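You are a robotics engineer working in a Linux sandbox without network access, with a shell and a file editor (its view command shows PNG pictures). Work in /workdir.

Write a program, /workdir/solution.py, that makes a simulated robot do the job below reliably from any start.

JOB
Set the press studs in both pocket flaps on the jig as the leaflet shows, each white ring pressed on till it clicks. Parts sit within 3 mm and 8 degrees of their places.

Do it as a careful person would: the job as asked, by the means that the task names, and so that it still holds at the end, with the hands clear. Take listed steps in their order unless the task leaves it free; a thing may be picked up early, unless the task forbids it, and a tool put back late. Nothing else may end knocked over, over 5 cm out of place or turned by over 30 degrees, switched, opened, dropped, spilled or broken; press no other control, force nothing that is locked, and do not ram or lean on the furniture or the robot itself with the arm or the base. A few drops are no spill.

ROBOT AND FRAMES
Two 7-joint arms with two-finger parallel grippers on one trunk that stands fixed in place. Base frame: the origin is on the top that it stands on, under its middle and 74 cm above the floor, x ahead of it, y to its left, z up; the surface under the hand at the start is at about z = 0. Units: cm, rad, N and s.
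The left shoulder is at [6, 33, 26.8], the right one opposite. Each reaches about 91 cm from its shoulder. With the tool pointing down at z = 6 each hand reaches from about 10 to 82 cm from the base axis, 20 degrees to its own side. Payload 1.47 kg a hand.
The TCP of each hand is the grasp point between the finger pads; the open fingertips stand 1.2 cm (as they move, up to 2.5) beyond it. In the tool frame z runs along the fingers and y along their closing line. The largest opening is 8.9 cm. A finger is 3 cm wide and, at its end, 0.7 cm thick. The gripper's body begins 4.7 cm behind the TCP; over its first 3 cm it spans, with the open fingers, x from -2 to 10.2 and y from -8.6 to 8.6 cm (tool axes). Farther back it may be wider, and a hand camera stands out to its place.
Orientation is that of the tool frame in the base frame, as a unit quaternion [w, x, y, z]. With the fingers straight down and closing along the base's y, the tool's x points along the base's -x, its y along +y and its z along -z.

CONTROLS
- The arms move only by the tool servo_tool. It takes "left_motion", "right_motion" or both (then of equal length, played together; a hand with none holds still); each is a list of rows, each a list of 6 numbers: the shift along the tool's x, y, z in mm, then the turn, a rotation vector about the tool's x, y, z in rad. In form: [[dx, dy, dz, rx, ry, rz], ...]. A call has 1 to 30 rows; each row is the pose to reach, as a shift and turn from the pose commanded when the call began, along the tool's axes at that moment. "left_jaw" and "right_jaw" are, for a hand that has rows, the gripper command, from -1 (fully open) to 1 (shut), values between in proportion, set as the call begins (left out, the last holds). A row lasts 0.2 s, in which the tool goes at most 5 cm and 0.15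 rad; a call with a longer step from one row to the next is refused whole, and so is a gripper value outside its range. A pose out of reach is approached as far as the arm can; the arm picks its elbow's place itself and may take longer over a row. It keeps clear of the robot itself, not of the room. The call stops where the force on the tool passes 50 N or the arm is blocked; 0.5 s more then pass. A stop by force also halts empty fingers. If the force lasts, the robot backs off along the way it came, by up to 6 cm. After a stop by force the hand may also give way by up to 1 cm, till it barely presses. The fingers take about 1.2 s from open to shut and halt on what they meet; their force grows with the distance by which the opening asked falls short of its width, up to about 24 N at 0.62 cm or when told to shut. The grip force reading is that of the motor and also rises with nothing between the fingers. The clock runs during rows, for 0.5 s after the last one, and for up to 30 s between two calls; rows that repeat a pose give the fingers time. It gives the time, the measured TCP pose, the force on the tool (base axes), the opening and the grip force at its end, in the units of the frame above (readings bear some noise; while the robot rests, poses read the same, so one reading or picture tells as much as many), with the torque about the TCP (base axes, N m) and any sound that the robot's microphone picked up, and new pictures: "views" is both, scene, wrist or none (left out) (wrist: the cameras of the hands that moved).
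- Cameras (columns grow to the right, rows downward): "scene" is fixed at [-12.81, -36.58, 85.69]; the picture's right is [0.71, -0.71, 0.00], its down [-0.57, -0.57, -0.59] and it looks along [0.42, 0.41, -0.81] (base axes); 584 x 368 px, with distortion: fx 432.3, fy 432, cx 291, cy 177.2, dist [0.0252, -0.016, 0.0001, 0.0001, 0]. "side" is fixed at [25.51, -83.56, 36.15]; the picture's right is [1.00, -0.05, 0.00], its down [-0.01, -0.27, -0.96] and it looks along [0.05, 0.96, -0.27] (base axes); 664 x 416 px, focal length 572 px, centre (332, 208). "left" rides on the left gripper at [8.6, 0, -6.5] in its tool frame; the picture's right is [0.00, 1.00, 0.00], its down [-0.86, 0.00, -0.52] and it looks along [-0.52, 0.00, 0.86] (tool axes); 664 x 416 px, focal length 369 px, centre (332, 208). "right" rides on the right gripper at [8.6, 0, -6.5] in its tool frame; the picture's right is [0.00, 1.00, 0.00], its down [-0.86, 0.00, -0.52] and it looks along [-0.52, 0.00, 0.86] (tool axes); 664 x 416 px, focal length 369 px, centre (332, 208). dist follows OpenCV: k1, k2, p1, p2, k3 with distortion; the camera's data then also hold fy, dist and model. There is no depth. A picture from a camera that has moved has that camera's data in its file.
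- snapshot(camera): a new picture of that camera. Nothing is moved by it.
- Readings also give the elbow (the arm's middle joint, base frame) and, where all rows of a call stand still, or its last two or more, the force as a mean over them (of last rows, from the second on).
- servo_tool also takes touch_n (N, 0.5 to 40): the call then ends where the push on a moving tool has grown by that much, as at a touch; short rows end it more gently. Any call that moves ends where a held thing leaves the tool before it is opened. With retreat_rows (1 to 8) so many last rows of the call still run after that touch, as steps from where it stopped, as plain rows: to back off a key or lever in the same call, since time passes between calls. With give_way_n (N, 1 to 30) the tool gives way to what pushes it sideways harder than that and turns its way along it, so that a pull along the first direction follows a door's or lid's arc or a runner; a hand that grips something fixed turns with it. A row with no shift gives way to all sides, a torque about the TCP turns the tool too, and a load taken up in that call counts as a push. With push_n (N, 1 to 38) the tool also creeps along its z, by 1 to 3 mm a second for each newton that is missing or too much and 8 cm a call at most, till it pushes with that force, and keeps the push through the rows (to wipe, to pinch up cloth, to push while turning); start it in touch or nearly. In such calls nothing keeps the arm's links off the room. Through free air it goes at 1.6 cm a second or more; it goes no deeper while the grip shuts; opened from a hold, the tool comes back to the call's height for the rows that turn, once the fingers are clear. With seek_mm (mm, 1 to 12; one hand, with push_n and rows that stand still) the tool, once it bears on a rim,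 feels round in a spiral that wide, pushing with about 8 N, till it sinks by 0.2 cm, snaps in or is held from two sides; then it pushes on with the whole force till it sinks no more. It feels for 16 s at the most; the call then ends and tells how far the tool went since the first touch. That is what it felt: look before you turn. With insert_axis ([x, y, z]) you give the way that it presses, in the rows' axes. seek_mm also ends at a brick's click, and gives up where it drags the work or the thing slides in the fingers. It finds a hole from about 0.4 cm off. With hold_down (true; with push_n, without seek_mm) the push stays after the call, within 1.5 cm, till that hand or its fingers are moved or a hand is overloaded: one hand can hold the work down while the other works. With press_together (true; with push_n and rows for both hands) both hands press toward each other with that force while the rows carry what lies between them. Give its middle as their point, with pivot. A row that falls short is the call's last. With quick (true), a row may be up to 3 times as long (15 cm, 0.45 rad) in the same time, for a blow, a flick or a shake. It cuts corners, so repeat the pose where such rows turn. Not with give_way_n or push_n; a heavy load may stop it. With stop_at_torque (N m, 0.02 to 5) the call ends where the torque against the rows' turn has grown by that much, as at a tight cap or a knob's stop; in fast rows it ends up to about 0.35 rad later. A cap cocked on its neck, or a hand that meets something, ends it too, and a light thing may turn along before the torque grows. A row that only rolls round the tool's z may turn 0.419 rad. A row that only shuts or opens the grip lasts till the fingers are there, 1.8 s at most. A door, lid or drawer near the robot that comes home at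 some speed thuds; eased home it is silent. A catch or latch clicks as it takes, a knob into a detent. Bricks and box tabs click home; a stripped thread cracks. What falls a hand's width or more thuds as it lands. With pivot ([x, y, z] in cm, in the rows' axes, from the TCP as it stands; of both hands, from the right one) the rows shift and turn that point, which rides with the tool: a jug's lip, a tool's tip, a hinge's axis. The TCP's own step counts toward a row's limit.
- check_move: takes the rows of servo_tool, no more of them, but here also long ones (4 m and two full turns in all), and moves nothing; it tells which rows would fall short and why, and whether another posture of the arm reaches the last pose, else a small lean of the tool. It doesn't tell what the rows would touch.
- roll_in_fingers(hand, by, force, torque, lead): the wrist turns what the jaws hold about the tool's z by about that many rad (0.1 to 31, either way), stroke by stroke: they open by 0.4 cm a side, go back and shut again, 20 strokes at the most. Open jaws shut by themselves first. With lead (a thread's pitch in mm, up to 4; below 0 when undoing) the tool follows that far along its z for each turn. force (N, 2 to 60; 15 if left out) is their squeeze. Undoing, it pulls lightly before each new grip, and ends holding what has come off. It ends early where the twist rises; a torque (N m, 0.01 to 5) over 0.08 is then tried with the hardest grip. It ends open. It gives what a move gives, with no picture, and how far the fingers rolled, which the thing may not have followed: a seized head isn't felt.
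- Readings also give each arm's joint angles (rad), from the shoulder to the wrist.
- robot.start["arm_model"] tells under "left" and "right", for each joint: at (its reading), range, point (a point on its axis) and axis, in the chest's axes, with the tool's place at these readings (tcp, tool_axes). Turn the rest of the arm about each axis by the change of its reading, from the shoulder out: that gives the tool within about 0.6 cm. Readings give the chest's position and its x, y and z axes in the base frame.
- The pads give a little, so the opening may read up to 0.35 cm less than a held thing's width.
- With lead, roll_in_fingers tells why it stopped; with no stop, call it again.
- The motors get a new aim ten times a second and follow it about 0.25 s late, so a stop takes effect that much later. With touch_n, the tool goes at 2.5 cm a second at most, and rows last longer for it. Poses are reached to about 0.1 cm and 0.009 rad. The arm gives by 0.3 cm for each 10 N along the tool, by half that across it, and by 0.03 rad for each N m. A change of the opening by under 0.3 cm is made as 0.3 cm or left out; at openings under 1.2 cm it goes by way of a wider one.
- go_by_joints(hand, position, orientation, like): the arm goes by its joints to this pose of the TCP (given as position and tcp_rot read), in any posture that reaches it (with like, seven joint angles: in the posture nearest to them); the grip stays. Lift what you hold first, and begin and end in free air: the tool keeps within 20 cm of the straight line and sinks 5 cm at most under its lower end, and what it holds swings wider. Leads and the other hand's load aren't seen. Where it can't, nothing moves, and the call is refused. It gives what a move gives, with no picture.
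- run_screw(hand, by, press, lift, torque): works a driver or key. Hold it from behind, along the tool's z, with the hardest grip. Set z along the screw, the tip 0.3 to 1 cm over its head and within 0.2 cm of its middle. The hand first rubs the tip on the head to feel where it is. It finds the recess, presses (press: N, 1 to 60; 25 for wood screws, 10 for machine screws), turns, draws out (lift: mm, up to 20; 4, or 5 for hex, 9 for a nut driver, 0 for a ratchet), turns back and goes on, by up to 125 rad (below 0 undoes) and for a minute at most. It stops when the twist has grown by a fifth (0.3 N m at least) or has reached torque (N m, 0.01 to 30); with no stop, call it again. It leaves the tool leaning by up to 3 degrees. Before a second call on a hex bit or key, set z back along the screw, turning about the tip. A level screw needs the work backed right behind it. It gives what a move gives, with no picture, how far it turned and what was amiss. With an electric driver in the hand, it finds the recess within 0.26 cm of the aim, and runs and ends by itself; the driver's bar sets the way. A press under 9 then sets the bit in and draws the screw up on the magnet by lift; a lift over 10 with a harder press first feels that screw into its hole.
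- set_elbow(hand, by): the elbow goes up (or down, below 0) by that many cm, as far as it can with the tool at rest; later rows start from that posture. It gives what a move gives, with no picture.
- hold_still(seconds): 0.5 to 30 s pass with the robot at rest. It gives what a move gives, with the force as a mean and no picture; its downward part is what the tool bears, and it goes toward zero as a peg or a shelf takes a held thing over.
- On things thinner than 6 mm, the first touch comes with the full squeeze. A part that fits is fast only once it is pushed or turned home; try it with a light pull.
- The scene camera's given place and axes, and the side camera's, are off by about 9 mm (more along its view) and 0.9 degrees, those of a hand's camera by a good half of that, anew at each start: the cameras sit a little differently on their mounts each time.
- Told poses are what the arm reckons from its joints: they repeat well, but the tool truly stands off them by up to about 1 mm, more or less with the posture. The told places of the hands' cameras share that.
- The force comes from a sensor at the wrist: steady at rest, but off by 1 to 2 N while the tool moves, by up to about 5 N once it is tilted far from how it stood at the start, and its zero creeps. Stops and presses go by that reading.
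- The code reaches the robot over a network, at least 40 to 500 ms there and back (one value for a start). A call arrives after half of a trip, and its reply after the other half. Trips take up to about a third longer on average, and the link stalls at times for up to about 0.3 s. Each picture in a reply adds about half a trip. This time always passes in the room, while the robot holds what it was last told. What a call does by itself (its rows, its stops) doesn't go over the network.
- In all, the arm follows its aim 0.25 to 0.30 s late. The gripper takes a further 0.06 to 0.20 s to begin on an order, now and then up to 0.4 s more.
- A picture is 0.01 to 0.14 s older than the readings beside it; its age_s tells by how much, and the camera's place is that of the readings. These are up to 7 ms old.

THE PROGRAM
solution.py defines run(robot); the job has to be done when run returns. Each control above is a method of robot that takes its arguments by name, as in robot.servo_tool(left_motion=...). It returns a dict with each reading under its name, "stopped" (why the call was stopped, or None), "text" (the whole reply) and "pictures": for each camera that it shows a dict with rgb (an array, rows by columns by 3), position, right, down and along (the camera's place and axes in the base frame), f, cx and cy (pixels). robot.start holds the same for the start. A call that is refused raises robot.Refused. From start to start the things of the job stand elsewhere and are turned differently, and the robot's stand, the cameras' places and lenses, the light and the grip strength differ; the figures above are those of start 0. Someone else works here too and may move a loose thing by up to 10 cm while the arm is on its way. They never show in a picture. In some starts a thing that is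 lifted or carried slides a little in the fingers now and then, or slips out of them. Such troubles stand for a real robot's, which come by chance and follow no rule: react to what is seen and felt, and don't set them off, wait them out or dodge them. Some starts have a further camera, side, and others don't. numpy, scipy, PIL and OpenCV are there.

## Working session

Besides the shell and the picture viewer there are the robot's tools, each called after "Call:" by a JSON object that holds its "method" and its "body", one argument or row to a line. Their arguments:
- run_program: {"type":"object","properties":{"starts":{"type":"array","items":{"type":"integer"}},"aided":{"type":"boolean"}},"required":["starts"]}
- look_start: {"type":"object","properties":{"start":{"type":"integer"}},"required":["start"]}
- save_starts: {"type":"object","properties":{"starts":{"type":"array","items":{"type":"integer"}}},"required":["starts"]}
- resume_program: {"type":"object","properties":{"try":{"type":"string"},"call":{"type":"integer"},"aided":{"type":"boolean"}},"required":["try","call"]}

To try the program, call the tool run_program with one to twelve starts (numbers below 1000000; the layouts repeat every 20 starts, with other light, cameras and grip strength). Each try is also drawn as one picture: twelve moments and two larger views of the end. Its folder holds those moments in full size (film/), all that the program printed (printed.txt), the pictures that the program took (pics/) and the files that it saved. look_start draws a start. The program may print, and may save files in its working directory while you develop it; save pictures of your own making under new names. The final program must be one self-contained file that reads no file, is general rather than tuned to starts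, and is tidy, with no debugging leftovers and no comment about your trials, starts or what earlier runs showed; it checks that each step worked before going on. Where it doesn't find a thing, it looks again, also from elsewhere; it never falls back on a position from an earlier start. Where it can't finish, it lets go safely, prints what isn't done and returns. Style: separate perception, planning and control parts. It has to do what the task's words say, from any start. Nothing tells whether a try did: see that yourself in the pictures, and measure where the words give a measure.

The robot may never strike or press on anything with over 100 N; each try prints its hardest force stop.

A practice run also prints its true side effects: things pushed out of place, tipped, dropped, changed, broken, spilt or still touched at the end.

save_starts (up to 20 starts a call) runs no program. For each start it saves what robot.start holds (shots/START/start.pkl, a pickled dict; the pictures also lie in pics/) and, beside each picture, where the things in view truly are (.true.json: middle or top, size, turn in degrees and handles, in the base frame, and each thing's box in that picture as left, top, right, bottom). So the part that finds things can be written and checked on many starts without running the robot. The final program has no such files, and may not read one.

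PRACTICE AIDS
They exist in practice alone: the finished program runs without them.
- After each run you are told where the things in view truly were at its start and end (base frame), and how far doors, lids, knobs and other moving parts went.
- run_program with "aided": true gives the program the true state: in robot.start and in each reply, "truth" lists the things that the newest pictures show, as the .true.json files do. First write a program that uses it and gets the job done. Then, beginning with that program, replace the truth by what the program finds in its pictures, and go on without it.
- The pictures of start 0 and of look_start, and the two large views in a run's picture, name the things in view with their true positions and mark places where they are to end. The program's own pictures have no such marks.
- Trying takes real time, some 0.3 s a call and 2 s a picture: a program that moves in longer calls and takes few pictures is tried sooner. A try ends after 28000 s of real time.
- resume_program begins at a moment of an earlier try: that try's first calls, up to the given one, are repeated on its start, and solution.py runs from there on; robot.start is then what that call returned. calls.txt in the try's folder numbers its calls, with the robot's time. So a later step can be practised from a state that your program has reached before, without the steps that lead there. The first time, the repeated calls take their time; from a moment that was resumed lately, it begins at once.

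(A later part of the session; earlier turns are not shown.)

Call:
{"method": "run_program", "body": {
  "starts": [300,301,302,303,304,305,306,307,308,309]
}}

```text
start 300: the program ran to its end; ended at 524 s after 328 calls; force stops 0; side effects: none; picture: runs/044_start300/film.png
truly, at the start (base frame, cm): sewn pocket flap middle [37.2, 14.5, 2.4], turned -87.0 degrees; sewn pocket flap middle [37.2, -23.5, 2.4], turned -93.0 degrees; stud cap middle [19.3, 22.8, 1.6], turned 38.0 degrees; stud cap middle [11.2, -12.9, 0.7], turned 34.0 degrees; stud cap middle [26.7, 17.0, 2.4], turned -90.0 degrees; stud cap middle [43.7, 13.9, 1.6], turned 101.0 degrees; stud ring middle [20.7, -20.0, 1.9], turned -90.0 degrees; stud ring middle [20.7, -26.0, 1.9], turned -90.0 degrees; stud ring middle [26.7, -20.0, 1.9], turned -90.0 degrees; stud ring middle [26.7, -26.0, 1.9], turned -90.0 degrees; press stud leaflet middle [58.9, -5.2, 13.3], turned -91.0 degrees; press stud board middle [31.2, -4.5, 1.2], turned -90.0 degrees; stud jig middle [26.2, -4.5, 2.5], turned -90.0 degrees
truly, at the end (base frame, cm): sewn pocket flap middle [30.7, -4.6, 3.8], turned -90.0 degrees; sewn pocket flap middle [22.2, -4.5, 3.8], turned -89.0 degrees; stud cap middle [21.1, -7.7, 4.0], turned 179.0 degrees; stud cap middle [21.0, -1.2, 4.0], turned 73.0 degrees; stud cap middle [29.5, -1.3, 4.0], turned -48.0 degrees; stud cap middle [29.5, -7.7, 4.0], turned 155.0 degrees; stud ring middle [21.0, -1.2, 4.3], turned -94.0 degrees; stud ring middle [21.1, -7.7, 4.3], turned -86.0 degrees; stud ring middle [29.5, -1.3, 4.3], turned -86.0 degrees; stud ring middle [29.5, -7.7, 4.3], turned -90.0 degrees; stud jig middle [26.2, -4.5, 2.5], turned -90.0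 degrees; press stud board middle [31.2, -4.5, 1.2], turned -90.0 degrees; press stud leaflet middle [58.9, -5.2, 13.3], turned -91.0 degrees
All four press studs are set.

start 301: the program ran to its end; ended at 564 s after 309 calls; force stops 0; side effects: none; picture: runs/044_start301/film.png
truly, at the start (base frame, cm): sewn pocket flap middle [37.2, 14.5, 2.4], turned -87.0 degrees; sewn pocket flap middle [37.2, -23.5, 2.4], turned -93.0 degrees; stud cap middle [23.3, 14.8, 1.6], turned -80.0 degrees; stud cap middle [11.7, 8.9, 0.7], turned 110.0 degrees; stud cap middle [29.5, 12.4, 1.6], turned -6.0 degrees; stud cap middle [43.0, -5.5, 1.6], turned 173.0 degrees; stud ring middle [20.7, -20.0, 1.9], turned -90.0 degrees; stud ring middle [20.7, -26.0, 1.9], turned -90.0 degrees; stud ring middle [26.7, -20.0, 1.9], turned -90.0 degrees; stud ring middle [26.7, -26.0, 1.9], turned -90.0 degrees; press stud leaflet middle [58.7, -4.5, 13.3], turned -90.0 degrees; press stud board middle [31.2, -4.5, 1.2], turned -90.0 degrees; stud jig middle [26.2, -4.5, 2.5], turned -90.0 degrees
truly, at the end (base frame, cm): sewn pocket flap middle [22.2, -4.6, 3.8], turned -90.0 degrees; sewn pocket flap middle [30.7, -4.5, 3.8], turned -90.0 degrees; stud cap middle [21.1, -1.4, 4.0], turned -40.0 degrees; stud cap middle [21.0, -7.8, 4.0], turned -170.0 degrees; stud cap middle [29.5, -7.7, 4.0], turned 27.0 degrees; stud cap middle [29.5, -1.3, 4.0], turned -116.0 degrees; stud ring middle [21.1, -1.4, 4.3], turned -90.0 degrees; stud ring middle [21.0, -7.8, 4.3], turned -93.0 degrees; stud ring middle [29.5, -1.3, 4.3], turned -87.0 degrees; stud ring middle [29.5, -7.7, 4.3], turned -90.0 degrees; stud jig middle [26.2, -4.5, 2.5], turned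 -90.0 degrees; press stud board middle [31.2, -4.5, 1.2], turned -90.0 degrees; press stud leaflet middle [58.7, -4.5, 13.3], turned -90.0 degrees
All four press studs are set.

start 302: the program ran to its end; ended at 618 s after 351 calls; force stops 0; side effects: none; picture: runs/044_start302/film.png
truly, at the start (base frame, cm): sewn pocket flap middle [42.2, 19.5, 2.4], turned -87.0 degrees; sewn pocket flap middle [42.2, -18.5, 2.4], turned -93.0 degrees; stud cap middle [18.5, -0.7, 0.7], turned -18.0 degrees; stud cap middle [28.6, 27.6, 1.6], turned -31.0 degrees; stud cap middle [49.3, 17.0, 1.6], turned 178.0 degrees; stud cap middle [49.3, 10.3, 1.6], turned 168.0 degrees; stud ring middle [25.7, -15.0, 1.9], turned -90.0 degrees; stud ring middle [25.7, -21.0, 1.9], turned -90.0 degrees; stud ring middle [31.7, -15.0, 1.9], turned -90.0 degrees; stud ring middle [31.7, -21.0, 1.9], turned -90.0 degrees; press stud leaflet middle [63.5, 1.5, 13.3], turned -90.0 degrees; stud jig middle [31.2, 0.5, 2.5], turned -90.0 degrees; press stud board middle [36.2, 0.5, 1.2], turned -90.0 degrees
truly, at the end (base frame, cm): sewn pocket flap middle [35.7, 0.6, 3.8], turned -90.0 degrees; sewn pocket flap middle [27.2, 0.6, 3.8], turned -90.0 degrees; stud cap middle [26.0, 3.7, 4.0], turned 131.0 degrees; stud cap middle [26.0, -2.7, 4.0], turned 13.0 degrees; stud cap middle [34.4, -2.6, 4.0], turned -130.0 degrees; stud cap middle [34.4, 3.8, 4.0], turned -136.0 degrees; stud ring middle [34.4, -2.6, 4.3], turned -90.0 degrees; stud ring middle [26.0, -2.7, 4.3], turned -90.0 degrees; stud ring middle [34.4, 3.8, 4.3], turned -93.0 degrees; stud ring middle [26.0, 3.7, 4.3], turned -90.0 degrees; stud jig middle [31.2, 0.5, 2.5], turned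 -90.0 degrees; press stud board middle [36.2, 0.5, 1.2], turned -90.0 degrees; press stud leaflet middle [63.5, 1.5, 13.3], turned -90.0 degrees
Trying again: stopped in row 8 (right hand): the held thing left the tool; the commanded pose is now the measured one
Trying again: stopped in row 7 (right hand): the held thing left the tool; the commanded pose is now the measured one
All four press studs are set.

start 303: the program ran to its end; ended at 593 s after 343 calls; force stops 0; side effects: none; picture: runs/044_start303/film.png
truly, at the start (base frame, cm): sewn pocket flap middle [37.2, 14.5, 2.4], turned -87.0 degrees; sewn pocket flap middle [37.2, -23.5, 2.4], turned -93.0 degrees; stud cap middle [17.7, 16.0, 1.6], turned -172.0 degrees; stud cap middle [25.0, 17.5, 1.6], turned 23.0 degrees; stud cap middle [43.6, -6.1, 1.6], turned -19.0 degrees; stud cap middle [38.8, 1.9, 1.6], turned 1.0 degrees; stud ring middle [20.7, -20.0, 1.9], turned -90.0 degrees; stud ring middle [20.7, -26.0, 1.9], turned -90.0 degrees; stud ring middle [26.7, -20.0, 1.9], turned -90.0 degrees; stud ring middle [26.7, -26.0, 1.9], turned -90.0 degrees; press stud leaflet middle [59.1, -3.1, 13.3], turned -90.0 degrees; press stud board middle [31.2, -4.5, 1.2], turned -90.0 degrees; stud jig middle [26.2, -4.5, 2.5], turned -90.0 degrees
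truly, at the end (base frame, cm): sewn pocket flap middle [30.7, -4.5, 3.8], turned -90.0 degrees; sewn pocket flap middle [22.2, -4.5, 3.8], turned -91.0 degrees; stud cap middle [21.0, -7.7, 4.0], turned -123.0 degrees; stud cap middle [21.1, -1.3, 4.0], turned -139.0 degrees; stud cap middle [29.5, -7.7, 4.0], turned 44.0 degrees; stud cap middle [29.5, -1.3, 4.0], turned 68.0 degrees; stud ring middle [21.1, -1.3, 4.3], turned -93.0 degrees; stud ring middle [21.0, -7.7, 4.3], turned -90.0 degrees; stud ring middle [29.5, -1.3, 4.3], turned -87.0 degrees; stud ring middle [29.5, -7.7, 4.3], turned -90.0 degrees; stud jig middle [26.2, -4.5, 2.5], turned -90.0 degrees; press stud board middle [31.2, -4.5, 1.2], turned -90.0 degrees; press stud leaflet middle [59.1, -3.1, 13.3], turned -90.0 degrees
Trying again: stopped in row 8 (right hand): the held thing left the tool; the commanded pose is now the measured one
All four press studs are set.

start 304: the program ran to its end; ended at 530 s after 357 calls; force stops 0; side effects: none; picture: runs/044_start304/film.png
truly, at the start (base frame, cm): sewn pocket flap middle [42.2, 14.5, 2.4], turned -87.0 degrees; sewn pocket flap middle [42.2, -23.5, 2.4], turned -93.0 degrees; stud cap middle [25.4, 23.8, 1.6], turned -54.0 degrees; stud cap middle [19.3, 17.8, 1.0], turned 156.0 degrees; stud cap middle [50.7, 14.2, 1.6], turned 30.0 degrees; stud cap middle [32.5, 15.8, 2.0], turned 32.0 degrees; stud ring middle [25.7, -20.0, 1.9], turned -90.0 degrees; stud ring middle [25.7, -26.0, 1.9], turned -90.0 degrees; stud ring middle [31.7, -20.0, 1.9], turned -90.0 degrees; stud ring middle [31.7, -26.0, 1.9], turned -90.0 degrees; stud jig middle [31.2, -4.5, 2.5], turned -90.0 degrees; press stud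 board middle [36.2, -4.5, 1.2], turned -90.0 degrees; press stud leaflet middle [63.7, -3.6, 13.3], turned -91.0 degrees
truly, at the end (base frame, cm): sewn pocket flap middle [35.7, -4.5, 3.8], turned -90.0 degrees; sewn pocket flap middle [27.1, -4.6, 3.8], turned -90.0 degrees; stud cap middle [26.0, -7.7, 4.0], turned -15.0 degrees; stud cap middle [26.0, -1.3, 4.0], turned -2.0 degrees; stud cap middle [34.5, -7.7, 4.0], turned 69.0 degrees; stud cap middle [34.5, -1.3, 4.0], turned 119.0 degrees; stud ring middle [34.5, -7.7, 4.3], turned -87.0 degrees; stud ring middle [26.0, -7.7, 4.3], turned -90.0 degrees; stud ring middle [34.5, -1.3, 4.3], turned -94.0 degrees; stud ring middle [26.0, -1.3, 4.3], turned -92.0 degrees; stud jig middle [31.2, -4.5, 2.5], turned -90.0 degrees; press stud board middle [36.2, -4.5, 1.2], turned -90.0 degrees; press stud leaflet middle [63.7, -3.6, 13.3], turned -91.0 degrees
All four press studs are set.

start 305: the program ran to its end; ended at 492 s after 330 calls; force stops 0; side effects: none; picture: runs/044_start305/film.png
truly, at the start (base frame, cm): sewn pocket flap middle [42.2, 9.5, 2.4], turned -87.0 degrees; sewn pocket flap middle [42.2, -28.5, 2.4], turned -93.0 degrees; stud cap middle [16.5, 13.7, 0.7], turned 118.0 degrees; stud cap middle [21.3, -25.9, 1.6], turned 101.0 degrees; stud cap middle [49.1, 1.1, 1.6], turned 167.0 degrees; stud cap middle [46.3, -15.8, 1.6], turned 68.0 degrees; stud ring middle [25.7, -25.0, 1.9], turned -90.0 degrees; stud ring middle [25.7, -31.0, 1.9], turned -90.0 degrees; stud ring middle [31.7, -25.0, 1.9], turned -90.0 degrees; stud ring middle [31.7, -31.0, 1.9], turned -90.0 degrees; ribbon reel middle [36.7, -81.0, 1.0], turned -75.0 degrees;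 stud jig middle [31.2, -9.5, 2.5], turned -90.0 degrees; press stud board middle [36.2, -9.5, 1.2], turned -90.0 degrees; press stud leaflet middle [63.8, -8.7, 13.3], turned -89.0 degrees
truly, at the end (base frame, cm): sewn pocket flap middle [35.7, -9.4, 3.8], turned -90.0 degrees; sewn pocket flap middle [27.2, -9.4, 3.8], turned -90.0 degrees; stud cap middle [26.1, -12.7, 4.0], turned 138.0 degrees; stud cap middle [34.5, -12.6, 4.0], turned -78.0 degrees; stud cap middle [34.4, -6.2, 4.0], turned -137.0 degrees; stud cap middle [26.1, -6.3, 4.0], turned 149.0 degrees; stud ring middle [34.5, -12.6, 4.3], turned -92.0 degrees; stud ring middle [26.1, -12.7, 4.3], turned -90.0 degrees; stud ring middle [34.4, -6.2, 4.3], turned -91.0 degrees; stud ring middle [26.1, -6.3, 4.3], turned -87.0 degrees; stud jig middle [31.2, -9.5, 2.5], turned -90.0 degrees; press stud board middle [36.2, -9.5, 1.2], turned -90.0 degrees; press stud leaflet middle [63.8, -8.7, 13.3], turned -89.0 degrees
All four press studs are set.

start 306: the program ran to its end; ended at 466 s after 312 calls; force stops 0; side effects: none; picture: runs/044_start306/film.png
truly, at the start (base frame, cm): sewn pocket flap middle [37.2, 19.5, 2.4], turned -87.0 degrees; sewn pocket flap middle [37.2, -18.5, 2.4], turned -93.0 degrees; stud cap middle [17.1, 21.7, 1.6], turned 28.0 degrees; stud cap middle [13.4, 5.0, 0.7], turned 39.0 degrees; stud cap middle [28.6, 20.8, 1.6], turned 140.0 degrees; stud cap middle [44.8, 6.1, 1.6], turned 151.0 degrees; stud ring middle [20.7, -15.0, 1.9], turned -90.0 degrees; stud ring middle [20.7, -21.0, 1.9], turned -90.0 degrees; stud ring middle [26.7, -15.0, 1.9], turned -90.0 degrees; stud ring middle [26.7, -21.0, 1.9], turned -90.0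 degrees; press stud leaflet middle [58.6, -0.2, 13.3], turned -90.0 degrees; press stud board middle [31.2, 0.5, 1.2], turned -90.0 degrees; stud jig middle [26.2, 0.5, 2.5], turned -90.0 degrees
truly, at the end (base frame, cm): sewn pocket flap middle [30.7, 0.5, 3.8], turned -90.0 degrees; sewn pocket flap middle [22.1, 0.4, 3.8], turned -90.0 degrees; stud cap middle [21.0, -2.8, 4.0], turned -112.0 degrees; stud cap middle [20.9, 3.7, 4.0], turned 156.0 degrees; stud cap middle [29.4, -2.6, 4.0], turned 179.0 degrees; stud cap middle [29.5, 3.7, 4.0], turned -148.0 degrees; stud ring middle [29.4, -2.6, 4.3], turned -91.0 degrees; stud ring middle [21.0, -2.8, 4.3], turned -90.0 degrees; stud ring middle [29.5, 3.7, 4.3], turned -86.0 degrees; stud ring middle [20.9, 3.7, 4.3], turned -93.0 degrees; stud jig middle [26.2, 0.5, 2.5], turned -90.0 degrees; press stud board middle [31.2, 0.5, 1.2], turned -90.0 degrees; press stud leaflet middle [58.6, -0.2, 13.3], turned -90.0 degrees
All four press studs are set.

start 307: the program ran to its end; ended at 522 s after 345 calls; force stops 0; side effects: none; picture: runs/044_start307/film.png
truly, at the start (base frame, cm): sewn pocket flap middle [42.2, 19.5, 2.4], turned -87.0 degrees; sewn pocket flap middle [42.2, -18.5, 2.4], turned -93.0 degrees; stud cap middle [16.1, 10.9, 0.7], turned 63.0 degrees; stud cap middle [31.1, 24.2, 1.6], turned -145.0 degrees; stud cap middle [43.3, 9.8, 1.6], turned -74.0 degrees; stud cap middle [32.1, 20.2, 1.9], turned -92.0 degrees; stud ring middle [25.7, -15.0, 1.9], turned -90.0 degrees; stud ring middle [25.7, -21.0, 1.9], turned -90.0 degrees; stud ring middle [31.7, -15.0, 1.9], turned -90.0 degrees; stud ring middle [31.7, -21.0, 1.9], turned -90.0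 degrees; press stud leaflet middle [63.7, 0.5, 13.3], turned -90.0 degrees; press stud board middle [36.2, 0.5, 1.2], turned -90.0 degrees; stud jig middle [31.2, 0.5, 2.5], turned -90.0 degrees
truly, at the end (base frame, cm): sewn pocket flap middle [27.1, 0.5, 3.8], turned -90.0 degrees; sewn pocket flap middle [35.6, 0.4, 3.8], turned -91.0 degrees; stud cap middle [25.9, -2.7, 4.0], turned 92.0 degrees; stud cap middle [26.0, 3.7, 4.0], turned 75.0 degrees; stud cap middle [34.4, 3.6, 4.0], turned -15.0 degrees; stud cap middle [34.4, -2.8, 4.0], turned 22.0 degrees; stud ring middle [34.4, -2.8, 4.3], turned -90.0 degrees; stud ring middle [25.9, -2.7, 4.3], turned -95.0 degrees; stud ring middle [34.4, 3.6, 4.3], turned -94.0 degrees; stud ring middle [26.0, 3.7, 4.3], turned -95.0 degrees; stud jig middle [31.2, 0.5, 2.5], turned -90.0 degrees; press stud board middle [36.2, 0.5, 1.2], turned -90.0 degrees; press stud leaflet middle [63.7, 0.5, 13.3], turned -90.0 degrees
Trying again: stopped in row 4 (right hand): the held thing left the tool; the commanded pose is now the measured one
All four press studs are set.

start 308: the program ran to its end; ended at 785 s after 439 calls; force stops 0; side effects: none; picture: runs/044_start308/film.png
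truly, at the start (base frame, cm): sewn pocket flap middle [37.2, 9.5, 2.4], turned -87.0 degrees; sewn pocket flap middle [37.2, -28.5, 2.4], turned -93.0 degrees; stud cap middle [24.2, 10.3, 1.6], turned -81.0 degrees; stud cap middle [13.3, 14.8, 0.5], turned 174.0 degrees; stud cap middle [40.0, -0.7, 1.6], turned 66.0 degrees; stud cap middle [28.2, -20.8, 1.6], turned -39.0 degrees; stud ring middle [20.7, -25.0, 1.9], turned -90.0 degrees; stud ring middle [20.7, -31.0, 1.9], turned -90.0 degrees; stud ring middle [26.7, -25.0, 1.9], turned -90.0 degrees; stud ring middle [26.7, -31.0, 1.9], turned -90.0 degrees; press stud leaflet middle [59.0, -9.8, 13.3], turned -91.0 degrees; press stud board middle [31.2, -9.5, 1.2], turned -90.0 degrees; stud jig middle [26.2, -9.5, 2.5], turned -90.0 degrees
truly, at the end (base frame, cm): sewn pocket flap middle [30.5, -9.5, 3.8], turned -90.0 degrees; sewn pocket flap middle [22.2, -9.4, 3.8], turned -89.0 degrees; stud cap middle [21.0, -6.2, 4.0], turned -42.0 degrees; stud cap middle [21.0, -12.6, 4.0], turned -109.0 degrees; stud cap middle [29.3, -6.3, 4.0], turned 120.0 degrees; stud cap middle [29.3, -12.7, 4.0], turned 32.0 degrees; stud ring middle [21.0, -6.2, 4.3], turned -93.0 degrees; stud ring middle [21.0, -12.6, 4.3], turned -89.0 degrees; stud ring middle [29.3, -6.3, 4.3], turned -90.0 degrees; stud ring middle [29.3, -12.7, 4.3], turned -86.0 degrees; stud jig middle [26.2, -9.5, 2.5], turned -90.0 degrees; press stud board middle [31.2, -9.5, 1.2], turned -90.0 degrees; press stud leaflet middle [59.0, -9.8, 13.3], turned -91.0 degrees
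Trying again: the cap is not in the fingers
Trying again: stopped in row 5 (right hand): the held thing left the tool; the commanded pose is now the measured one
Trying again: stopped in row 11 (right hand): the held thing left the tool; the commanded pose is now the measured one
Trying again: stopped in row 9 (right hand): the held thing left the tool; the commanded pose is now the measured one
All four press studs are set.

start 309: the program ran to its end; ended at 597 s after 360 calls; force stops 0; side effects: none; picture: runs/044_start309/film.png
truly, at the start (base frame, cm): sewn pocket flap middle [42.2, 9.5, 2.4], turned -87.0 degrees; sewn pocket flap middle [42.2, -28.5, 2.4], turned -93.0 degrees; stud cap middle [19.2, 16.7, 1.0], turned 154.0 degrees; stud cap middle [16.5, -15.0, 0.7], turned 130.0 degrees; stud cap middle [44.5, -2.3, 1.6], turned 98.0 degrees; stud cap middle [46.0, -17.8, 1.6], turned 83.0 degrees; stud ring middle [25.7, -25.0, 1.9], turned -90.0 degrees; stud ring middle [25.7, -31.0, 1.9], turned -90.0 degrees; stud ring middle [31.7, -25.0, 1.9], turned -90.0 degrees; stud ring middle [31.7, -31.0, 1.9], turned -90.0 degrees; stud jig middle [31.2, -9.5, 2.5], turned -90.0 degrees; press stud board middle [36.2, -9.5, 1.2], turned -90.0 degrees; press stud leaflet middle [63.6, -8.2, 13.3], turned -90.0 degrees
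truly, at the end (base frame, cm): sewn pocket flap middle [27.3, -9.6, 3.8], turned -91.0 degrees; sewn pocket flap middle [35.6, -9.5, 3.8], turned -89.0 degrees; stud cap middle [26.1, -6.3, 4.0], turned -63.0 degrees; stud cap middle [34.5, -12.7, 4.0], turned 160.0 degrees; stud cap middle [34.4, -6.3, 4.0], turned 158.0 degrees; stud cap middle [26.1, -12.7, 4.0], turned 154.0 degrees; stud ring middle [34.5, -12.7, 4.3], turned -94.0 degrees; stud ring middle [26.1, -12.7, 4.3], turned -90.0 degrees; stud ring middle [34.4, -6.3, 4.3], turned -90.0 degrees; stud ring middle [26.1, -6.3, 4.3], turned -86.0 degrees; stud jig middle [31.2, -9.5, 2.5], turned -90.0 degrees; press stud board middle [36.2, -9.5, 1.2], turned -90.0 degrees; press stud leaflet middle [63.6, -8.2, 13.3], turned -90.0 degrees
All four press studs are set.
```

View /workdir/runs/044_start308/film.png

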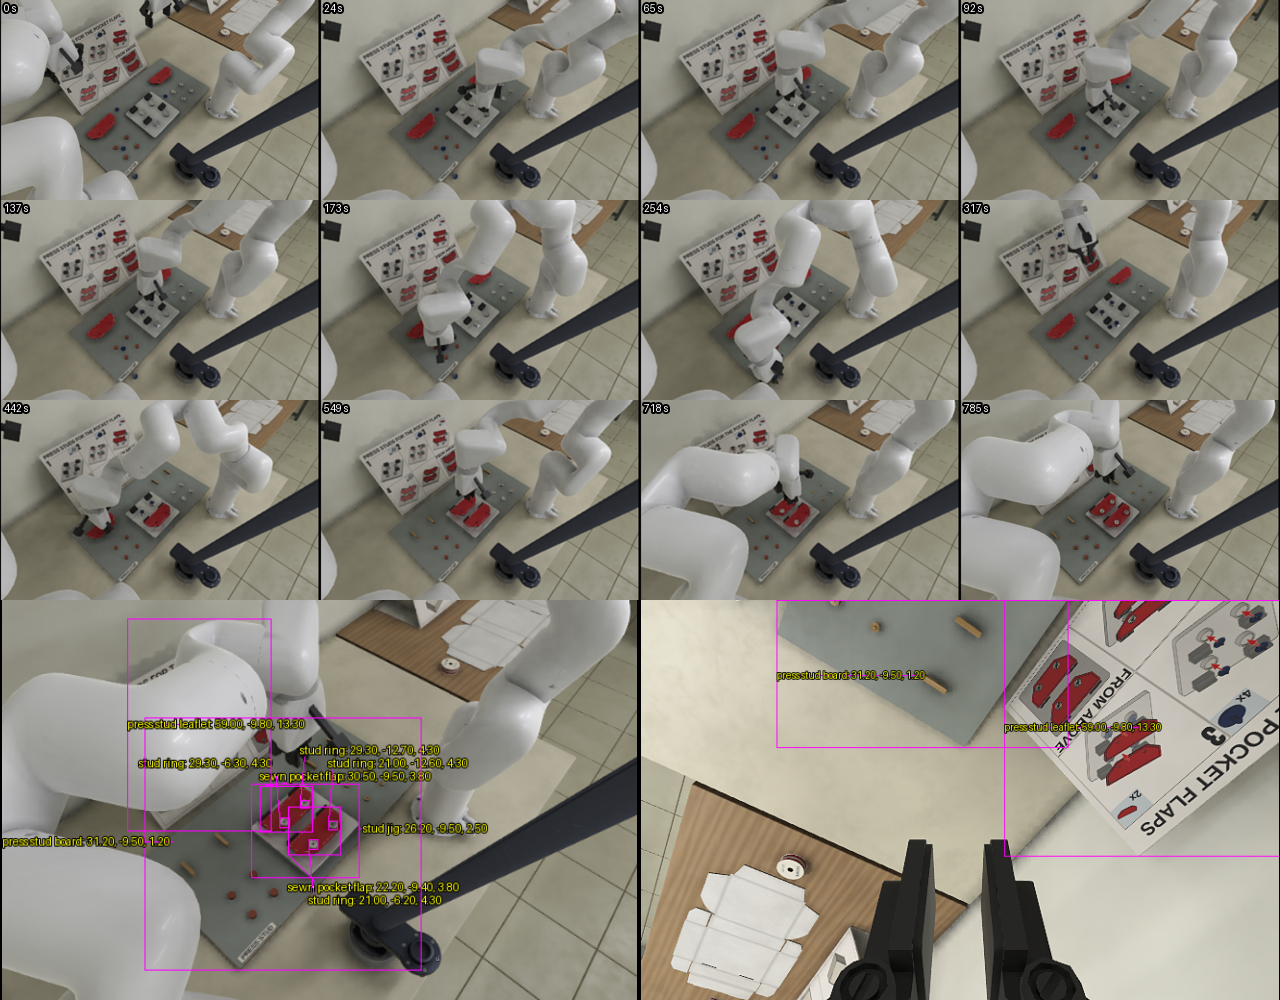

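```bash
cd /workdir; cp solution.py bak/final_0645.py; ls runs/044_start308 | head; grep -n -i "push_n\|snap" runs/044_start308/calls.txt | grep -v snapshot | head -12 | cut -c1-220
```

```text
calls.txt
film
film.png
pics
printed.txt
solution.py
```

Call:
{"method": "run_program", "body": {
  "starts": [310,311,312,313,314,315,316,317,318,319]
}}

```text
start 310: the program ran to its end; ended at 511 s after 307 calls; force stops 0; side effects: none; picture: runs/045_start310/film.png
truly, at the start (base frame, cm): sewn pocket flap middle [37.2, 19.5, 2.4], turned -87.0 degrees; sewn pocket flap middle [37.2, -18.5, 2.4], turned -93.0 degrees; stud cap middle [24.1, 22.0, 1.6], turned -56.0 degrees; stud cap middle [16.2, 12.2, 1.6], turned 33.0 degrees; stud cap middle [45.5, 22.3, 1.6], turned 157.0 degrees; stud cap middle [29.8, 13.6, 1.6], turned 16.0 degrees; stud ring middle [20.7, -15.0, 1.9], turned -90.0 degrees; stud ring middle [20.7, -21.0, 1.9], turned -90.0 degrees; stud ring middle [26.7, -15.0, 1.9], turned -90.0 degrees; stud ring middle [26.7, -21.0, 1.9], turned -90.0 degrees; press stud leaflet middle [59.5, -2.2, 13.3], turned -91.0 degrees; press stud board middle [31.2, 0.5, 1.2], turned -90.0 degrees; stud jig middle [26.2, 0.5, 2.5], turned -90.0 degrees
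truly, at the end (base frame, cm): sewn pocket flap middle [30.5, 0.4, 3.8], turned -91.0 degrees; sewn pocket flap middle [22.2, 0.5, 3.8], turned -90.0 degrees; stud cap middle [29.3, -2.7, 4.0], turned 72.0 degrees; stud cap middle [21.0, -2.8, 4.0], turned 63.0 degrees; stud cap middle [21.1, 3.7, 4.0], turned -154.0 degrees; stud cap middle [29.4, 3.7, 4.0], turned 57.0 degrees; stud ring middle [29.3, -2.7, 4.3], turned -91.0 degrees; stud ring middle [21.0, -2.8, 4.3], turned -90.0 degrees; stud ring middle [29.4, 3.7, 4.3], turned -87.0 degrees; stud ring middle [21.1, 3.7, 4.3], turned -94.0 degrees; stud jig middle [26.2, 0.5, 2.5], turned -90.0 degrees; press stud board middle [31.2, 0.5, 1.2], turned -90.0 degrees; press stud leaflet middle [59.5, -2.2, 13.3], turned -91.0 degrees
All four press studs are set.

start 311: the program ran to its end; ended at 483 s after 310 calls; force stops 0; side effects: none; picture: runs/045_start311/film.png
truly, at the start (base frame, cm): sewn pocket flap middle [37.2, 9.5, 2.4], turned -87.0 degrees; sewn pocket flap middle [37.2, -28.5, 2.4], turned -93.0 degrees; stud cap middle [17.9, 2.4, 1.6], turned 131.0 degrees; stud cap middle [24.4, 17.3, 1.6], turned -85.0 degrees; stud cap middle [46.1, 0.0, 1.6], turned 120.0 degrees; stud cap middle [45.7, -12.0, 1.6], turned -176.0 degrees; stud ring middle [20.7, -25.0, 1.9], turned -90.0 degrees; stud ring middle [20.7, -31.0, 1.9], turned -90.0 degrees; stud ring middle [26.7, -25.0, 1.9], turned -90.0 degrees; stud ring middle [26.7, -31.0, 1.9], turned -90.0 degrees; press stud leaflet middle [59.3, -5.9, 13.3], turned -88.0 degrees; press stud board middle [31.2, -9.5, 1.2], turned -90.0 degrees; stud jig middle [26.2, -9.5, 2.5], turned -90.0 degrees
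truly, at the end (base frame, cm): sewn pocket flap middle [30.6, -9.6, 3.8], turned -91.0 degrees; sewn pocket flap middle [22.2, -9.5, 3.8], turned -89.0 degrees; stud cap middle [21.0, -6.3, 4.0], turned -169.0 degrees; stud cap middle [21.0, -12.7, 4.0], turned -43.0 degrees; stud cap middle [29.4, -12.7, 4.0], turned 146.0 degrees; stud cap middle [29.5, -6.3, 4.0], turned -90.0 degrees; stud ring middle [21.0, -6.3, 4.3], turned -93.0 degrees; stud ring middle [21.0, -12.7, 4.3], turned -86.0 degrees; stud ring middle [29.5, -6.3, 4.3], turned -91.0 degrees; stud ring middle [29.4, -12.7, 4.3], turned -95.0 degrees; stud jig middle [26.2, -9.5, 2.5], turned -90.0 degrees; press stud board middle [31.2, -9.5, 1.2], turned -90.0 degrees; press stud leaflet middle [59.3, -5.9, 13.3], turned -88.0 degrees
All four press studs are set.

start 312: the program ran to its end; ended at 524 s after 311 calls; force stops 0; side effects: none; picture: runs/045_start312/film.png
truly, at the start (base frame, cm): sewn pocket flap middle [42.2, 19.5, 2.4], turned -87.0 degrees; sewn pocket flap middle [42.2, -18.5, 2.4], turned -93.0 degrees; stud cap middle [17.0, 1.0, 0.7], turned -26.0 degrees; stud cap middle [21.5, 13.5, 1.6], turned 137.0 degrees; stud cap middle [48.4, 9.9, 1.6], turned 89.0 degrees; stud cap middle [44.6, 1.2, 1.6], turned -95.0 degrees; stud ring middle [25.7, -15.0, 1.9], turned -90.0 degrees; stud ring middle [25.7, -21.0, 1.9], turned -90.0 degrees; stud ring middle [31.7, -15.0, 1.9], turned -90.0 degrees; stud ring middle [31.7, -21.0, 1.9], turned -90.0 degrees; press stud board middle [36.2, 0.5, 1.2], turned -90.0 degrees; press stud leaflet middle [64.8, 0.9, 13.3], turned -91.0 degrees; stud jig middle [31.2, 0.5, 2.5], turned -90.0 degrees
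truly, at the end (base frame, cm): sewn pocket flap middle [27.2, 0.5, 3.8], turned -90.0 degrees; sewn pocket flap middle [35.7, 0.5, 3.8], turned -90.0 degrees; stud cap middle [26.0, 3.7, 4.0], turned 44.0 degrees; stud cap middle [26.1, -2.7, 4.0], turned 169.0 degrees; stud cap middle [34.5, -2.7, 4.0], turned 142.0 degrees; stud cap middle [34.5, 3.7, 4.0], turned 114.0 degrees; stud ring middle [34.5, -2.7, 4.3], turned -90.0 degrees; stud ring middle [26.1, -2.7, 4.3], turned -87.0 degrees; stud ring middle [34.5, 3.7, 4.3], turned -87.0 degrees; stud ring middle [26.0, 3.7, 4.3], turned -94.0 degrees; stud jig middle [31.2, 0.5, 2.5], turned -90.0 degrees; press stud board middle [36.2, 0.5, 1.2], turned -90.0 degrees; press stud leaflet middle [64.8, 0.9, 13.3], turned -91.0 degrees
All four press studs are set.

start 313: the program ran to its end; ended at 584 s after 301 calls; force stops 0; side effects: none; picture: runs/045_start313/film.png
truly, at the start (base frame, cm): sewn pocket flap middle [42.2, 24.5, 2.4], turned -87.0 degrees; sewn pocket flap middle [42.2, -13.5, 2.4], turned -93.0 degrees; stud cap middle [18.6, -1.0, 0.7], turned -102.0 degrees; stud cap middle [24.0, 24.2, 1.6], turned -132.0 degrees; stud cap middle [36.2, 22.9, 1.6], turned 121.0 degrees; stud cap middle [45.4, 10.5, 1.6], turned 8.0 degrees; stud ring middle [25.7, -10.0, 1.9], turned -90.0 degrees; stud ring middle [25.7, -16.0, 1.9], turned -90.0 degrees; stud ring middle [31.7, -10.0, 1.9], turned -90.0 degrees; stud ring middle [31.7, -16.0, 1.9], turned -90.0 degrees; press stud leaflet middle [64.2, 3.9, 13.3], turned -92.0 degrees; press stud board middle [36.2, 5.5, 1.2], turned -90.0 degrees; stud jig middle [31.2, 5.5, 2.5], turned -90.0 degrees
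truly, at the end (base frame, cm): sewn pocket flap middle [35.6, 5.7, 3.8], turned -90.0 degrees; sewn pocket flap middle [27.2, 5.6, 3.8], turned -90.0 degrees; stud cap middle [26.0, 8.8, 4.0], turned 47.0 degrees; stud cap middle [26.0, 2.4, 4.0], turned -63.0 degrees; stud cap middle [34.4, 2.4, 4.0], turned -160.0 degrees; stud cap middle [34.4, 8.8, 4.0], turned 72.0 degrees; stud ring middle [34.4, 2.4, 4.3], turned -87.0 degrees; stud ring middle [26.0, 2.4, 4.3], turned -92.0 degrees; stud ring middle [34.4, 8.8, 4.3], turned -90.0 degrees; stud ring middle [26.0, 8.8, 4.3], turned -92.0 degrees; stud jig middle [31.2, 5.5, 2.5], turned -90.0 degrees; press stud board middle [36.2, 5.5, 1.2], turned -90.0 degrees; press stud leaflet middle [64.2, 3.9, 13.3], turned -92.0 degrees
All four press studs are set.

start 314: the program ran to its end; ended at 557 s after 310 calls; force stops 0; side effects: none; picture: runs/045_start314/film.png
truly, at the start (base frame, cm): sewn pocket flap middle [37.2, 14.5, 2.4], turned -87.0 degrees; sewn pocket flap middle [37.2, -23.5, 2.4], turned -93.0 degrees; stud cap middle [24.6, 24.4, 1.6], turned -171.0 degrees; stud cap middle [12.8, -2.8, 0.7], turned 101.0 degrees; stud cap middle [29.4, 11.1, 1.6], turned 109.0 degrees; stud cap middle [40.2, 0.6, 1.6], turned -132.0 degrees; stud ring middle [20.7, -20.0, 1.9], turned -90.0 degrees; stud ring middle [20.7, -26.0, 1.9], turned -90.0 degrees; stud ring middle [26.7, -20.0, 1.9], turned -90.0 degrees; stud ring middle [26.7, -26.0, 1.9], turned -90.0 degrees; stud jig middle [26.2, -4.5, 2.5], turned -90.0 degrees; press stud leaflet middle [59.0, -5.6, 13.3], turned -89.0 degrees; press stud board middle [31.2, -4.5, 1.2], turned -90.0 degrees
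truly, at the end (base frame, cm): sewn pocket flap middle [22.3, -4.6, 3.8], turned -90.0 degrees; sewn pocket flap middle [30.7, -4.4, 3.8], turned -90.0 degrees; stud cap middle [21.1, -1.4, 4.0], turned -121.0 degrees; stud cap middle [21.0, -7.8, 4.0], turned -103.0 degrees; stud cap middle [29.5, -7.7, 4.0], turned 142.0 degrees; stud cap middle [29.5, -1.3, 4.0], turned -71.0 degrees; stud ring middle [21.1, -1.4, 4.3], turned -91.0 degrees; stud ring middle [21.0, -7.8, 4.3], turned -93.0 degrees; stud ring middle [29.5, -1.3, 4.3], turned -88.0 degrees; stud ring middle [29.5, -7.7, 4.3], turned -90.0 degrees; stud jig middle [26.2, -4.5, 2.5], turned -90.0 degrees; press stud board middle [31.2, -4.5, 1.2], turned -90.0 degrees; press stud leaflet middle [59.0, -5.6, 13.3], turned -89.0 degrees
All four press studs are set.

start 315: the program ran to its end; ended at 531 s after 313 calls; force stops 0; side effects: none; picture: runs/045_start315/film.png
truly, at the start (base frame, cm): sewn pocket flap middle [42.2, 24.5, 2.4], turned -87.0 degrees; sewn pocket flap middle [42.2, -13.5, 2.4], turned -93.0 degrees; stud cap middle [30.4, 33.8, 1.6], turned 77.0 degrees; stud cap middle [25.8, 31.0, 1.6], turned -117.0 degrees; stud cap middle [49.4, 13.2, 1.6], turned -99.0 degrees; stud cap middle [49.6, 20.4, 1.6], turned -149.0 degrees; stud ring middle [25.7, -10.0, 1.9], turned -90.0 degrees; stud ring middle [25.7, -16.0, 1.9], turned -90.0 degrees; stud ring middle [31.7, -10.0, 1.9], turned -90.0 degrees; stud ring middle [31.7, -16.0, 1.9], turned -90.0 degrees; stud jig middle [31.2, 5.5, 2.5], turned -90.0 degrees; press stud board middle [36.2, 5.5, 1.2], turned -90.0 degrees; press stud leaflet middle [64.2, 4.1, 13.3], turned -91.0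 degrees
truly, at the end (base frame, cm): sewn pocket flap middle [27.1, 5.5, 3.8], turned -89.0 degrees; sewn pocket flap middle [35.5, 5.5, 3.8], turned -89.0 degrees; stud cap middle [26.0, 2.3, 4.0], turned -72.0 degrees; stud cap middle [25.9, 8.7, 4.0], turned -84.0 degrees; stud cap middle [34.3, 8.7, 4.0], turned -39.0 degrees; stud cap middle [34.4, 2.3, 4.0], turned -90.0 degrees; stud ring middle [34.4, 2.3, 4.3], turned -90.0 degrees; stud ring middle [26.0, 2.3, 4.3], turned -87.0 degrees; stud ring middle [34.3, 8.7, 4.3], turned -90.0 degrees; stud ring middle [25.9, 8.7, 4.3], turned -87.0 degrees; stud jig middle [31.2, 5.5, 2.5], turned -90.0 degrees; press stud board middle [36.2, 5.5, 1.2], turned -90.0 degrees; press stud leaflet middle [64.2, 4.1, 13.3], turned -91.0 degrees
All four press studs are set.

start 316: the program ran to its end; ended at 544 s after 318 calls; force stops 0; side effects: none; picture: runs/045_start316/film.png
truly, at the start (base frame, cm): sewn pocket flap middle [42.2, 4.5, 2.4], turned -87.0 degrees; sewn pocket flap middle [42.2, -33.5, 2.4], turned -93.0 degrees; stud cap middle [18.1, 6.3, 0.7], turned 149.0 degrees; stud cap middle [19.1, -22.8, 0.7], turned -34.0 degrees; stud cap middle [51.4, 2.2, 1.6], turned -163.0 degrees; stud cap middle [45.2, -11.2, 1.6], turned 83.0 degrees; stud ring middle [25.7, -30.0, 1.9], turned -90.0 degrees; stud ring middle [25.7, -36.0, 1.9], turned -90.0 degrees; stud ring middle [31.7, -30.0, 1.9], turned -90.0 degrees; stud ring middle [31.7, -36.0, 1.9], turned -90.0 degrees; press stud leaflet middle [64.6, -15.5, 13.3], turned -89.0 degrees; press stud board middle [36.2, -14.5, 1.2], turned -90.0 degrees; stud jig middle [31.2, -14.5, 2.5], turned -90.0 degrees
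truly, at the end (base frame, cm): sewn pocket flap middle [35.6, -14.6, 3.8], turned -90.0 degrees; sewn pocket flap middle [27.2, -14.6, 3.8], turned -90.0 degrees; stud cap middle [26.0, -17.8, 4.0], turned -136.0 degrees; stud cap middle [26.0, -11.4, 4.0], turned 134.0 degrees; stud cap middle [34.5, -17.7, 4.0], turned -180.0 degrees; stud cap middle [34.5, -11.3, 4.0], turned 147.0 degrees; stud ring middle [34.5, -17.7, 4.3], turned -90.0 degrees; stud ring middle [26.0, -17.8, 4.3], turned -86.0 degrees; stud ring middle [34.5, -11.3, 4.3], turned -87.0 degrees; stud ring middle [26.0, -11.4, 4.3], turned -91.0 degrees; stud jig middle [31.2, -14.5, 2.5], turned -90.0 degrees; press stud board middle [36.2, -14.5, 1.2], turned -90.0 degrees; press stud leaflet middle [64.6, -15.5, 13.3], turned -89.0 degrees
All four press studs are set.

start 317: the program ran to its end; ended at 694 s after 413 calls; force stops 0; side effects: none; picture: runs/045_start317/film.png
truly, at the start (base frame, cm): sewn pocket flap middle [42.2, 19.5, 2.4], turned -87.0 degrees; sewn pocket flap middle [42.2, -18.5, 2.4], turned -93.0 degrees; stud cap middle [16.6, -6.2, 0.7], turned 104.0 degrees; stud cap middle [19.2, -15.2, 1.0], turned 40.0 degrees; stud cap middle [49.5, 3.8, 1.6], turned 51.0 degrees; stud cap middle [46.4, -2.8, 1.6], turned 147.0 degrees; stud ring middle [25.7, -15.0, 1.9], turned -90.0 degrees; stud ring middle [25.7, -21.0, 1.9], turned -90.0 degrees; stud ring middle [31.7, -15.0, 1.9], turned -90.0 degrees; stud ring middle [31.7, -21.0, 1.9], turned -90.0 degrees; stud jig middle [31.2, 0.5, 2.5], turned -90.0 degrees; press stud leaflet middle [64.2, -3.3, 13.3], turned -91.0 degrees; press stud board middle [36.2, 0.5, 1.2], turned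 -90.0 degrees
truly, at the end (base frame, cm): sewn pocket flap middle [35.7, 0.5, 3.8], turned -90.0 degrees; sewn pocket flap middle [27.2, 0.5, 3.8], turned -90.0 degrees; stud cap middle [26.0, 3.7, 4.0], turned -161.0 degrees; stud cap middle [34.5, -2.7, 4.0], turned -176.0 degrees; stud cap middle [26.0, -2.6, 4.0], turned 108.0 degrees; stud cap middle [34.5, 3.7, 4.0], turned -118.0 degrees; stud ring middle [34.5, -2.7, 4.3], turned -90.0 degrees; stud ring middle [26.0, -2.6, 4.3], turned -94.0 degrees; stud ring middle [34.5, 3.7, 4.3], turned -86.0 degrees; stud ring middle [26.0, 3.7, 4.3], turned -94.0 degrees; stud jig middle [31.2, 0.5, 2.5], turned -90.0 degrees; press stud board middle [36.2, 0.5, 1.2], turned -90.0 degrees; press stud leaflet middle [64.2, -3.3, 13.3], turned -91.0 degrees
Trying again: stopped in row 8 (right hand): the held thing left the tool; the commanded pose is now the measured one
Trying again: stopped in row 9 (right hand): the held thing left the tool; the commanded pose is now the measured one
Trying again: stopped in row 15 (right hand): the held thing left the tool; the commanded pose is now the measured one
All four press studs are set.

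start 318: the program ran to its end; ended at 603 s after 351 calls; force stops 0; side effects: none; picture: runs/045_start318/film.png
truly, at the start (base frame, cm): sewn pocket flap middle [42.2, 19.5, 2.4], turned -87.0 degrees; sewn pocket flap middle [42.2, -18.5, 2.4], turned -93.0 degrees; stud cap middle [18.8, 13.2, 0.7], turned -16.0 degrees; stud cap middle [19.0, 26.9, 0.7], turned -54.0 degrees; stud cap middle [51.4, 3.7, 1.6], turned 23.0 degrees; stud cap middle [31.4, 13.1, 1.6], turned 66.0 degrees; stud ring middle [25.7, -15.0, 1.9], turned -90.0 degrees; stud ring middle [25.7, -21.0, 1.9], turned -90.0 degrees; stud ring middle [31.7, -15.0, 1.9], turned -90.0 degrees; stud ring middle [31.7, -21.0, 1.9], turned -90.0 degrees; stud jig middle [31.2, 0.5, 2.5], turned -90.0 degrees; press stud board middle [36.2, 0.5, 1.2], turned -90.0 degrees; press stud leaflet middle [63.7, 0.5, 13.3], turned -90.0 degrees
truly, at the end (base frame, cm): sewn pocket flap middle [35.7, 0.6, 3.8], turned -90.0 degrees; sewn pocket flap middle [27.3, 0.5, 3.8], turned -90.0 degrees; stud cap middle [34.5, -2.6, 4.0], turned 147.0 degrees; stud cap middle [26.0, 3.7, 4.0], turned 137.0 degrees; stud cap middle [26.1, -2.6, 4.0], turned 33.0 degrees; stud cap middle [34.5, 3.8, 4.0], turned 115.0 degrees; stud ring middle [34.5, -2.6, 4.3], turned -90.0 degrees; stud ring middle [26.1, -2.6, 4.3], turned -112.0 degrees; stud ring middle [34.5, 3.8, 4.3], turned -89.0 degrees; stud ring middle [26.0, 3.7, 4.3], turned -91.0 degrees; stud jig middle [31.2, 0.5, 2.5], turned -90.0 degrees; press stud board middle [36.2, 0.5, 1.2], turned -90.0 degrees; press stud leaflet middle [63.7, 0.5, 13.3], turned -90.0 degrees
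Trying again: the ring is not seen in the fingers as it was taken
All four press studs are set.

start 319: the program ran to its end; ended at 435 s after 295 calls; force stops 0; side effects: none; picture: runs/045_start319/film.png
truly, at the start (base frame, cm): sewn pocket flap middle [42.2, 19.5, 2.4], turned -87.0 degrees; sewn pocket flap middle [42.2, -18.5, 2.4], turned -93.0 degrees; stud cap middle [17.9, 15.5, 0.7], turned -108.0 degrees; stud cap middle [25.1, 12.4, 1.6], turned 100.0 degrees; stud cap middle [31.7, 22.0, 2.4], turned -90.0 degrees; stud cap middle [36.4, 20.3, 1.6], turned -86.0 degrees; stud ring middle [25.7, -15.0, 1.9], turned -90.0 degrees; stud ring middle [25.7, -21.0, 1.9], turned -90.0 degrees; stud ring middle [31.7, -15.0, 1.9], turned -90.0 degrees; stud ring middle [31.7, -21.0, 1.9], turned -90.0 degrees; stud jig middle [31.2, 0.5, 2.5], turned -90.0 degrees; press stud board middle [36.2, 0.5, 1.2], turned -90.0 degrees; press stud leaflet middle [64.4, -2.0, 13.3], turned -91.0 degrees
truly, at the end (base frame, cm): sewn pocket flap middle [27.1, 0.4, 3.8], turned -91.0 degrees; sewn pocket flap middle [35.6, 0.6, 3.8], turned -90.0 degrees; stud cap middle [26.0, -2.8, 4.0], turned 14.0 degrees; stud cap middle [34.4, 3.8, 4.0], turned 139.0 degrees; stud cap middle [26.0, 3.6, 4.0], turned -47.0 degrees; stud cap middle [34.4, -2.6, 4.0], turned -13.0 degrees; stud ring middle [34.4, -2.6, 4.3], turned -86.0 degrees; stud ring middle [26.0, -2.8, 4.3], turned -90.0 degrees; stud ring middle [34.4, 3.8, 4.3], turned -86.0 degrees; stud ring middle [26.0, 3.6, 4.3], turned -92.0 degrees; stud jig middle [31.2, 0.5, 2.5], turned -90.0 degrees; press stud board middle [36.2, 0.5, 1.2], turned -90.0 degrees; press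 stud leaflet middle [64.4, -2.0, 13.3], turned -91.0 degrees
All four press studs are set.
```

```bash
cd /workdir; tail -25 runs/044_start308/calls.txt | cut -c1-200
```

```text
415 736.4 s snapshot
416 737.0 s check_move
417 740.5 s servo_tool
418 740.8 s snapshot
419 742.5 s check_move
420 744.7 s servo_tool
421 745.0 s snapshot
422 748.9 s servo_tool
423 750.3 s servo_tool
424 752.6 s servo_tool
425 755.2 s servo_tool
426 755.6 s snapshot
427 757.3 s servo_tool
428 761.8 s servo_tool
429 763.3 s servo_tool
430 764.8 s servo_tool
431 766.2 s servo_tool
432 768.0 s servo_tool
433 768.4 s check_move
434 773.6 s servo_tool
435 775.9 s go_by_joints
436 776.2 s snapshot
437 780.8 s servo_tool
438 781.1 s snapshot
439 785.2 s servo_tool
```

```bash
cd /workdir; cmp solution.py runs/045_start319/solution.py && cmp solution.py runs/044_start300/solution.py && echo same; tail -12 solution.py; cat runs/04[45]_*/printed.txt | sed 's/row [0-9]*/row N/' | sort | uniq -c; grep -l "left the tool" runs/04[45]_*/printed.txt | wc -l
```

```text
same
        slot.hard_presses += 1
        arm.rise(CARRY_HEIGHT)


def run(robot):
    job = Job(robot)
    try:
        job.do()
    finally:
        job.withdraw()
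    missing = [slot.name for slot in job.slots if not slot.done]
    print('Not done: ' + ', '.join(missing) if missing else 'All four press studs are set.')
     20 All four press studs are set.
     10 Trying again: stopped in row N (right hand): the held thing left the tool; the commanded pose is now the measured one
      1 Trying again: the cap is not in the fingers
      1 Trying again: the ring is not seen in the fingers as it was taken
5
```

View /workdir/runs/045_start317/film.png

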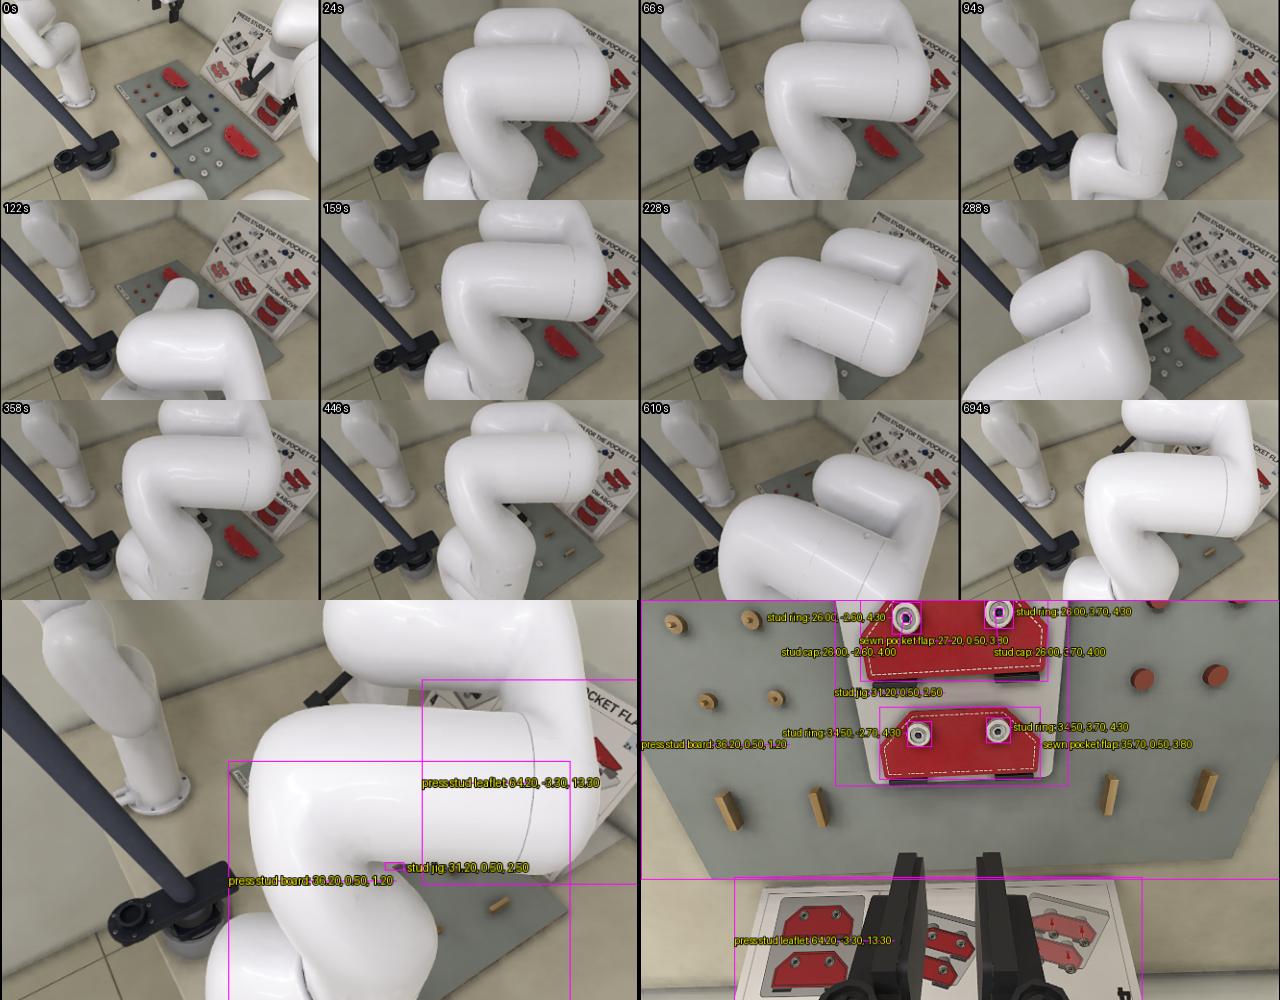

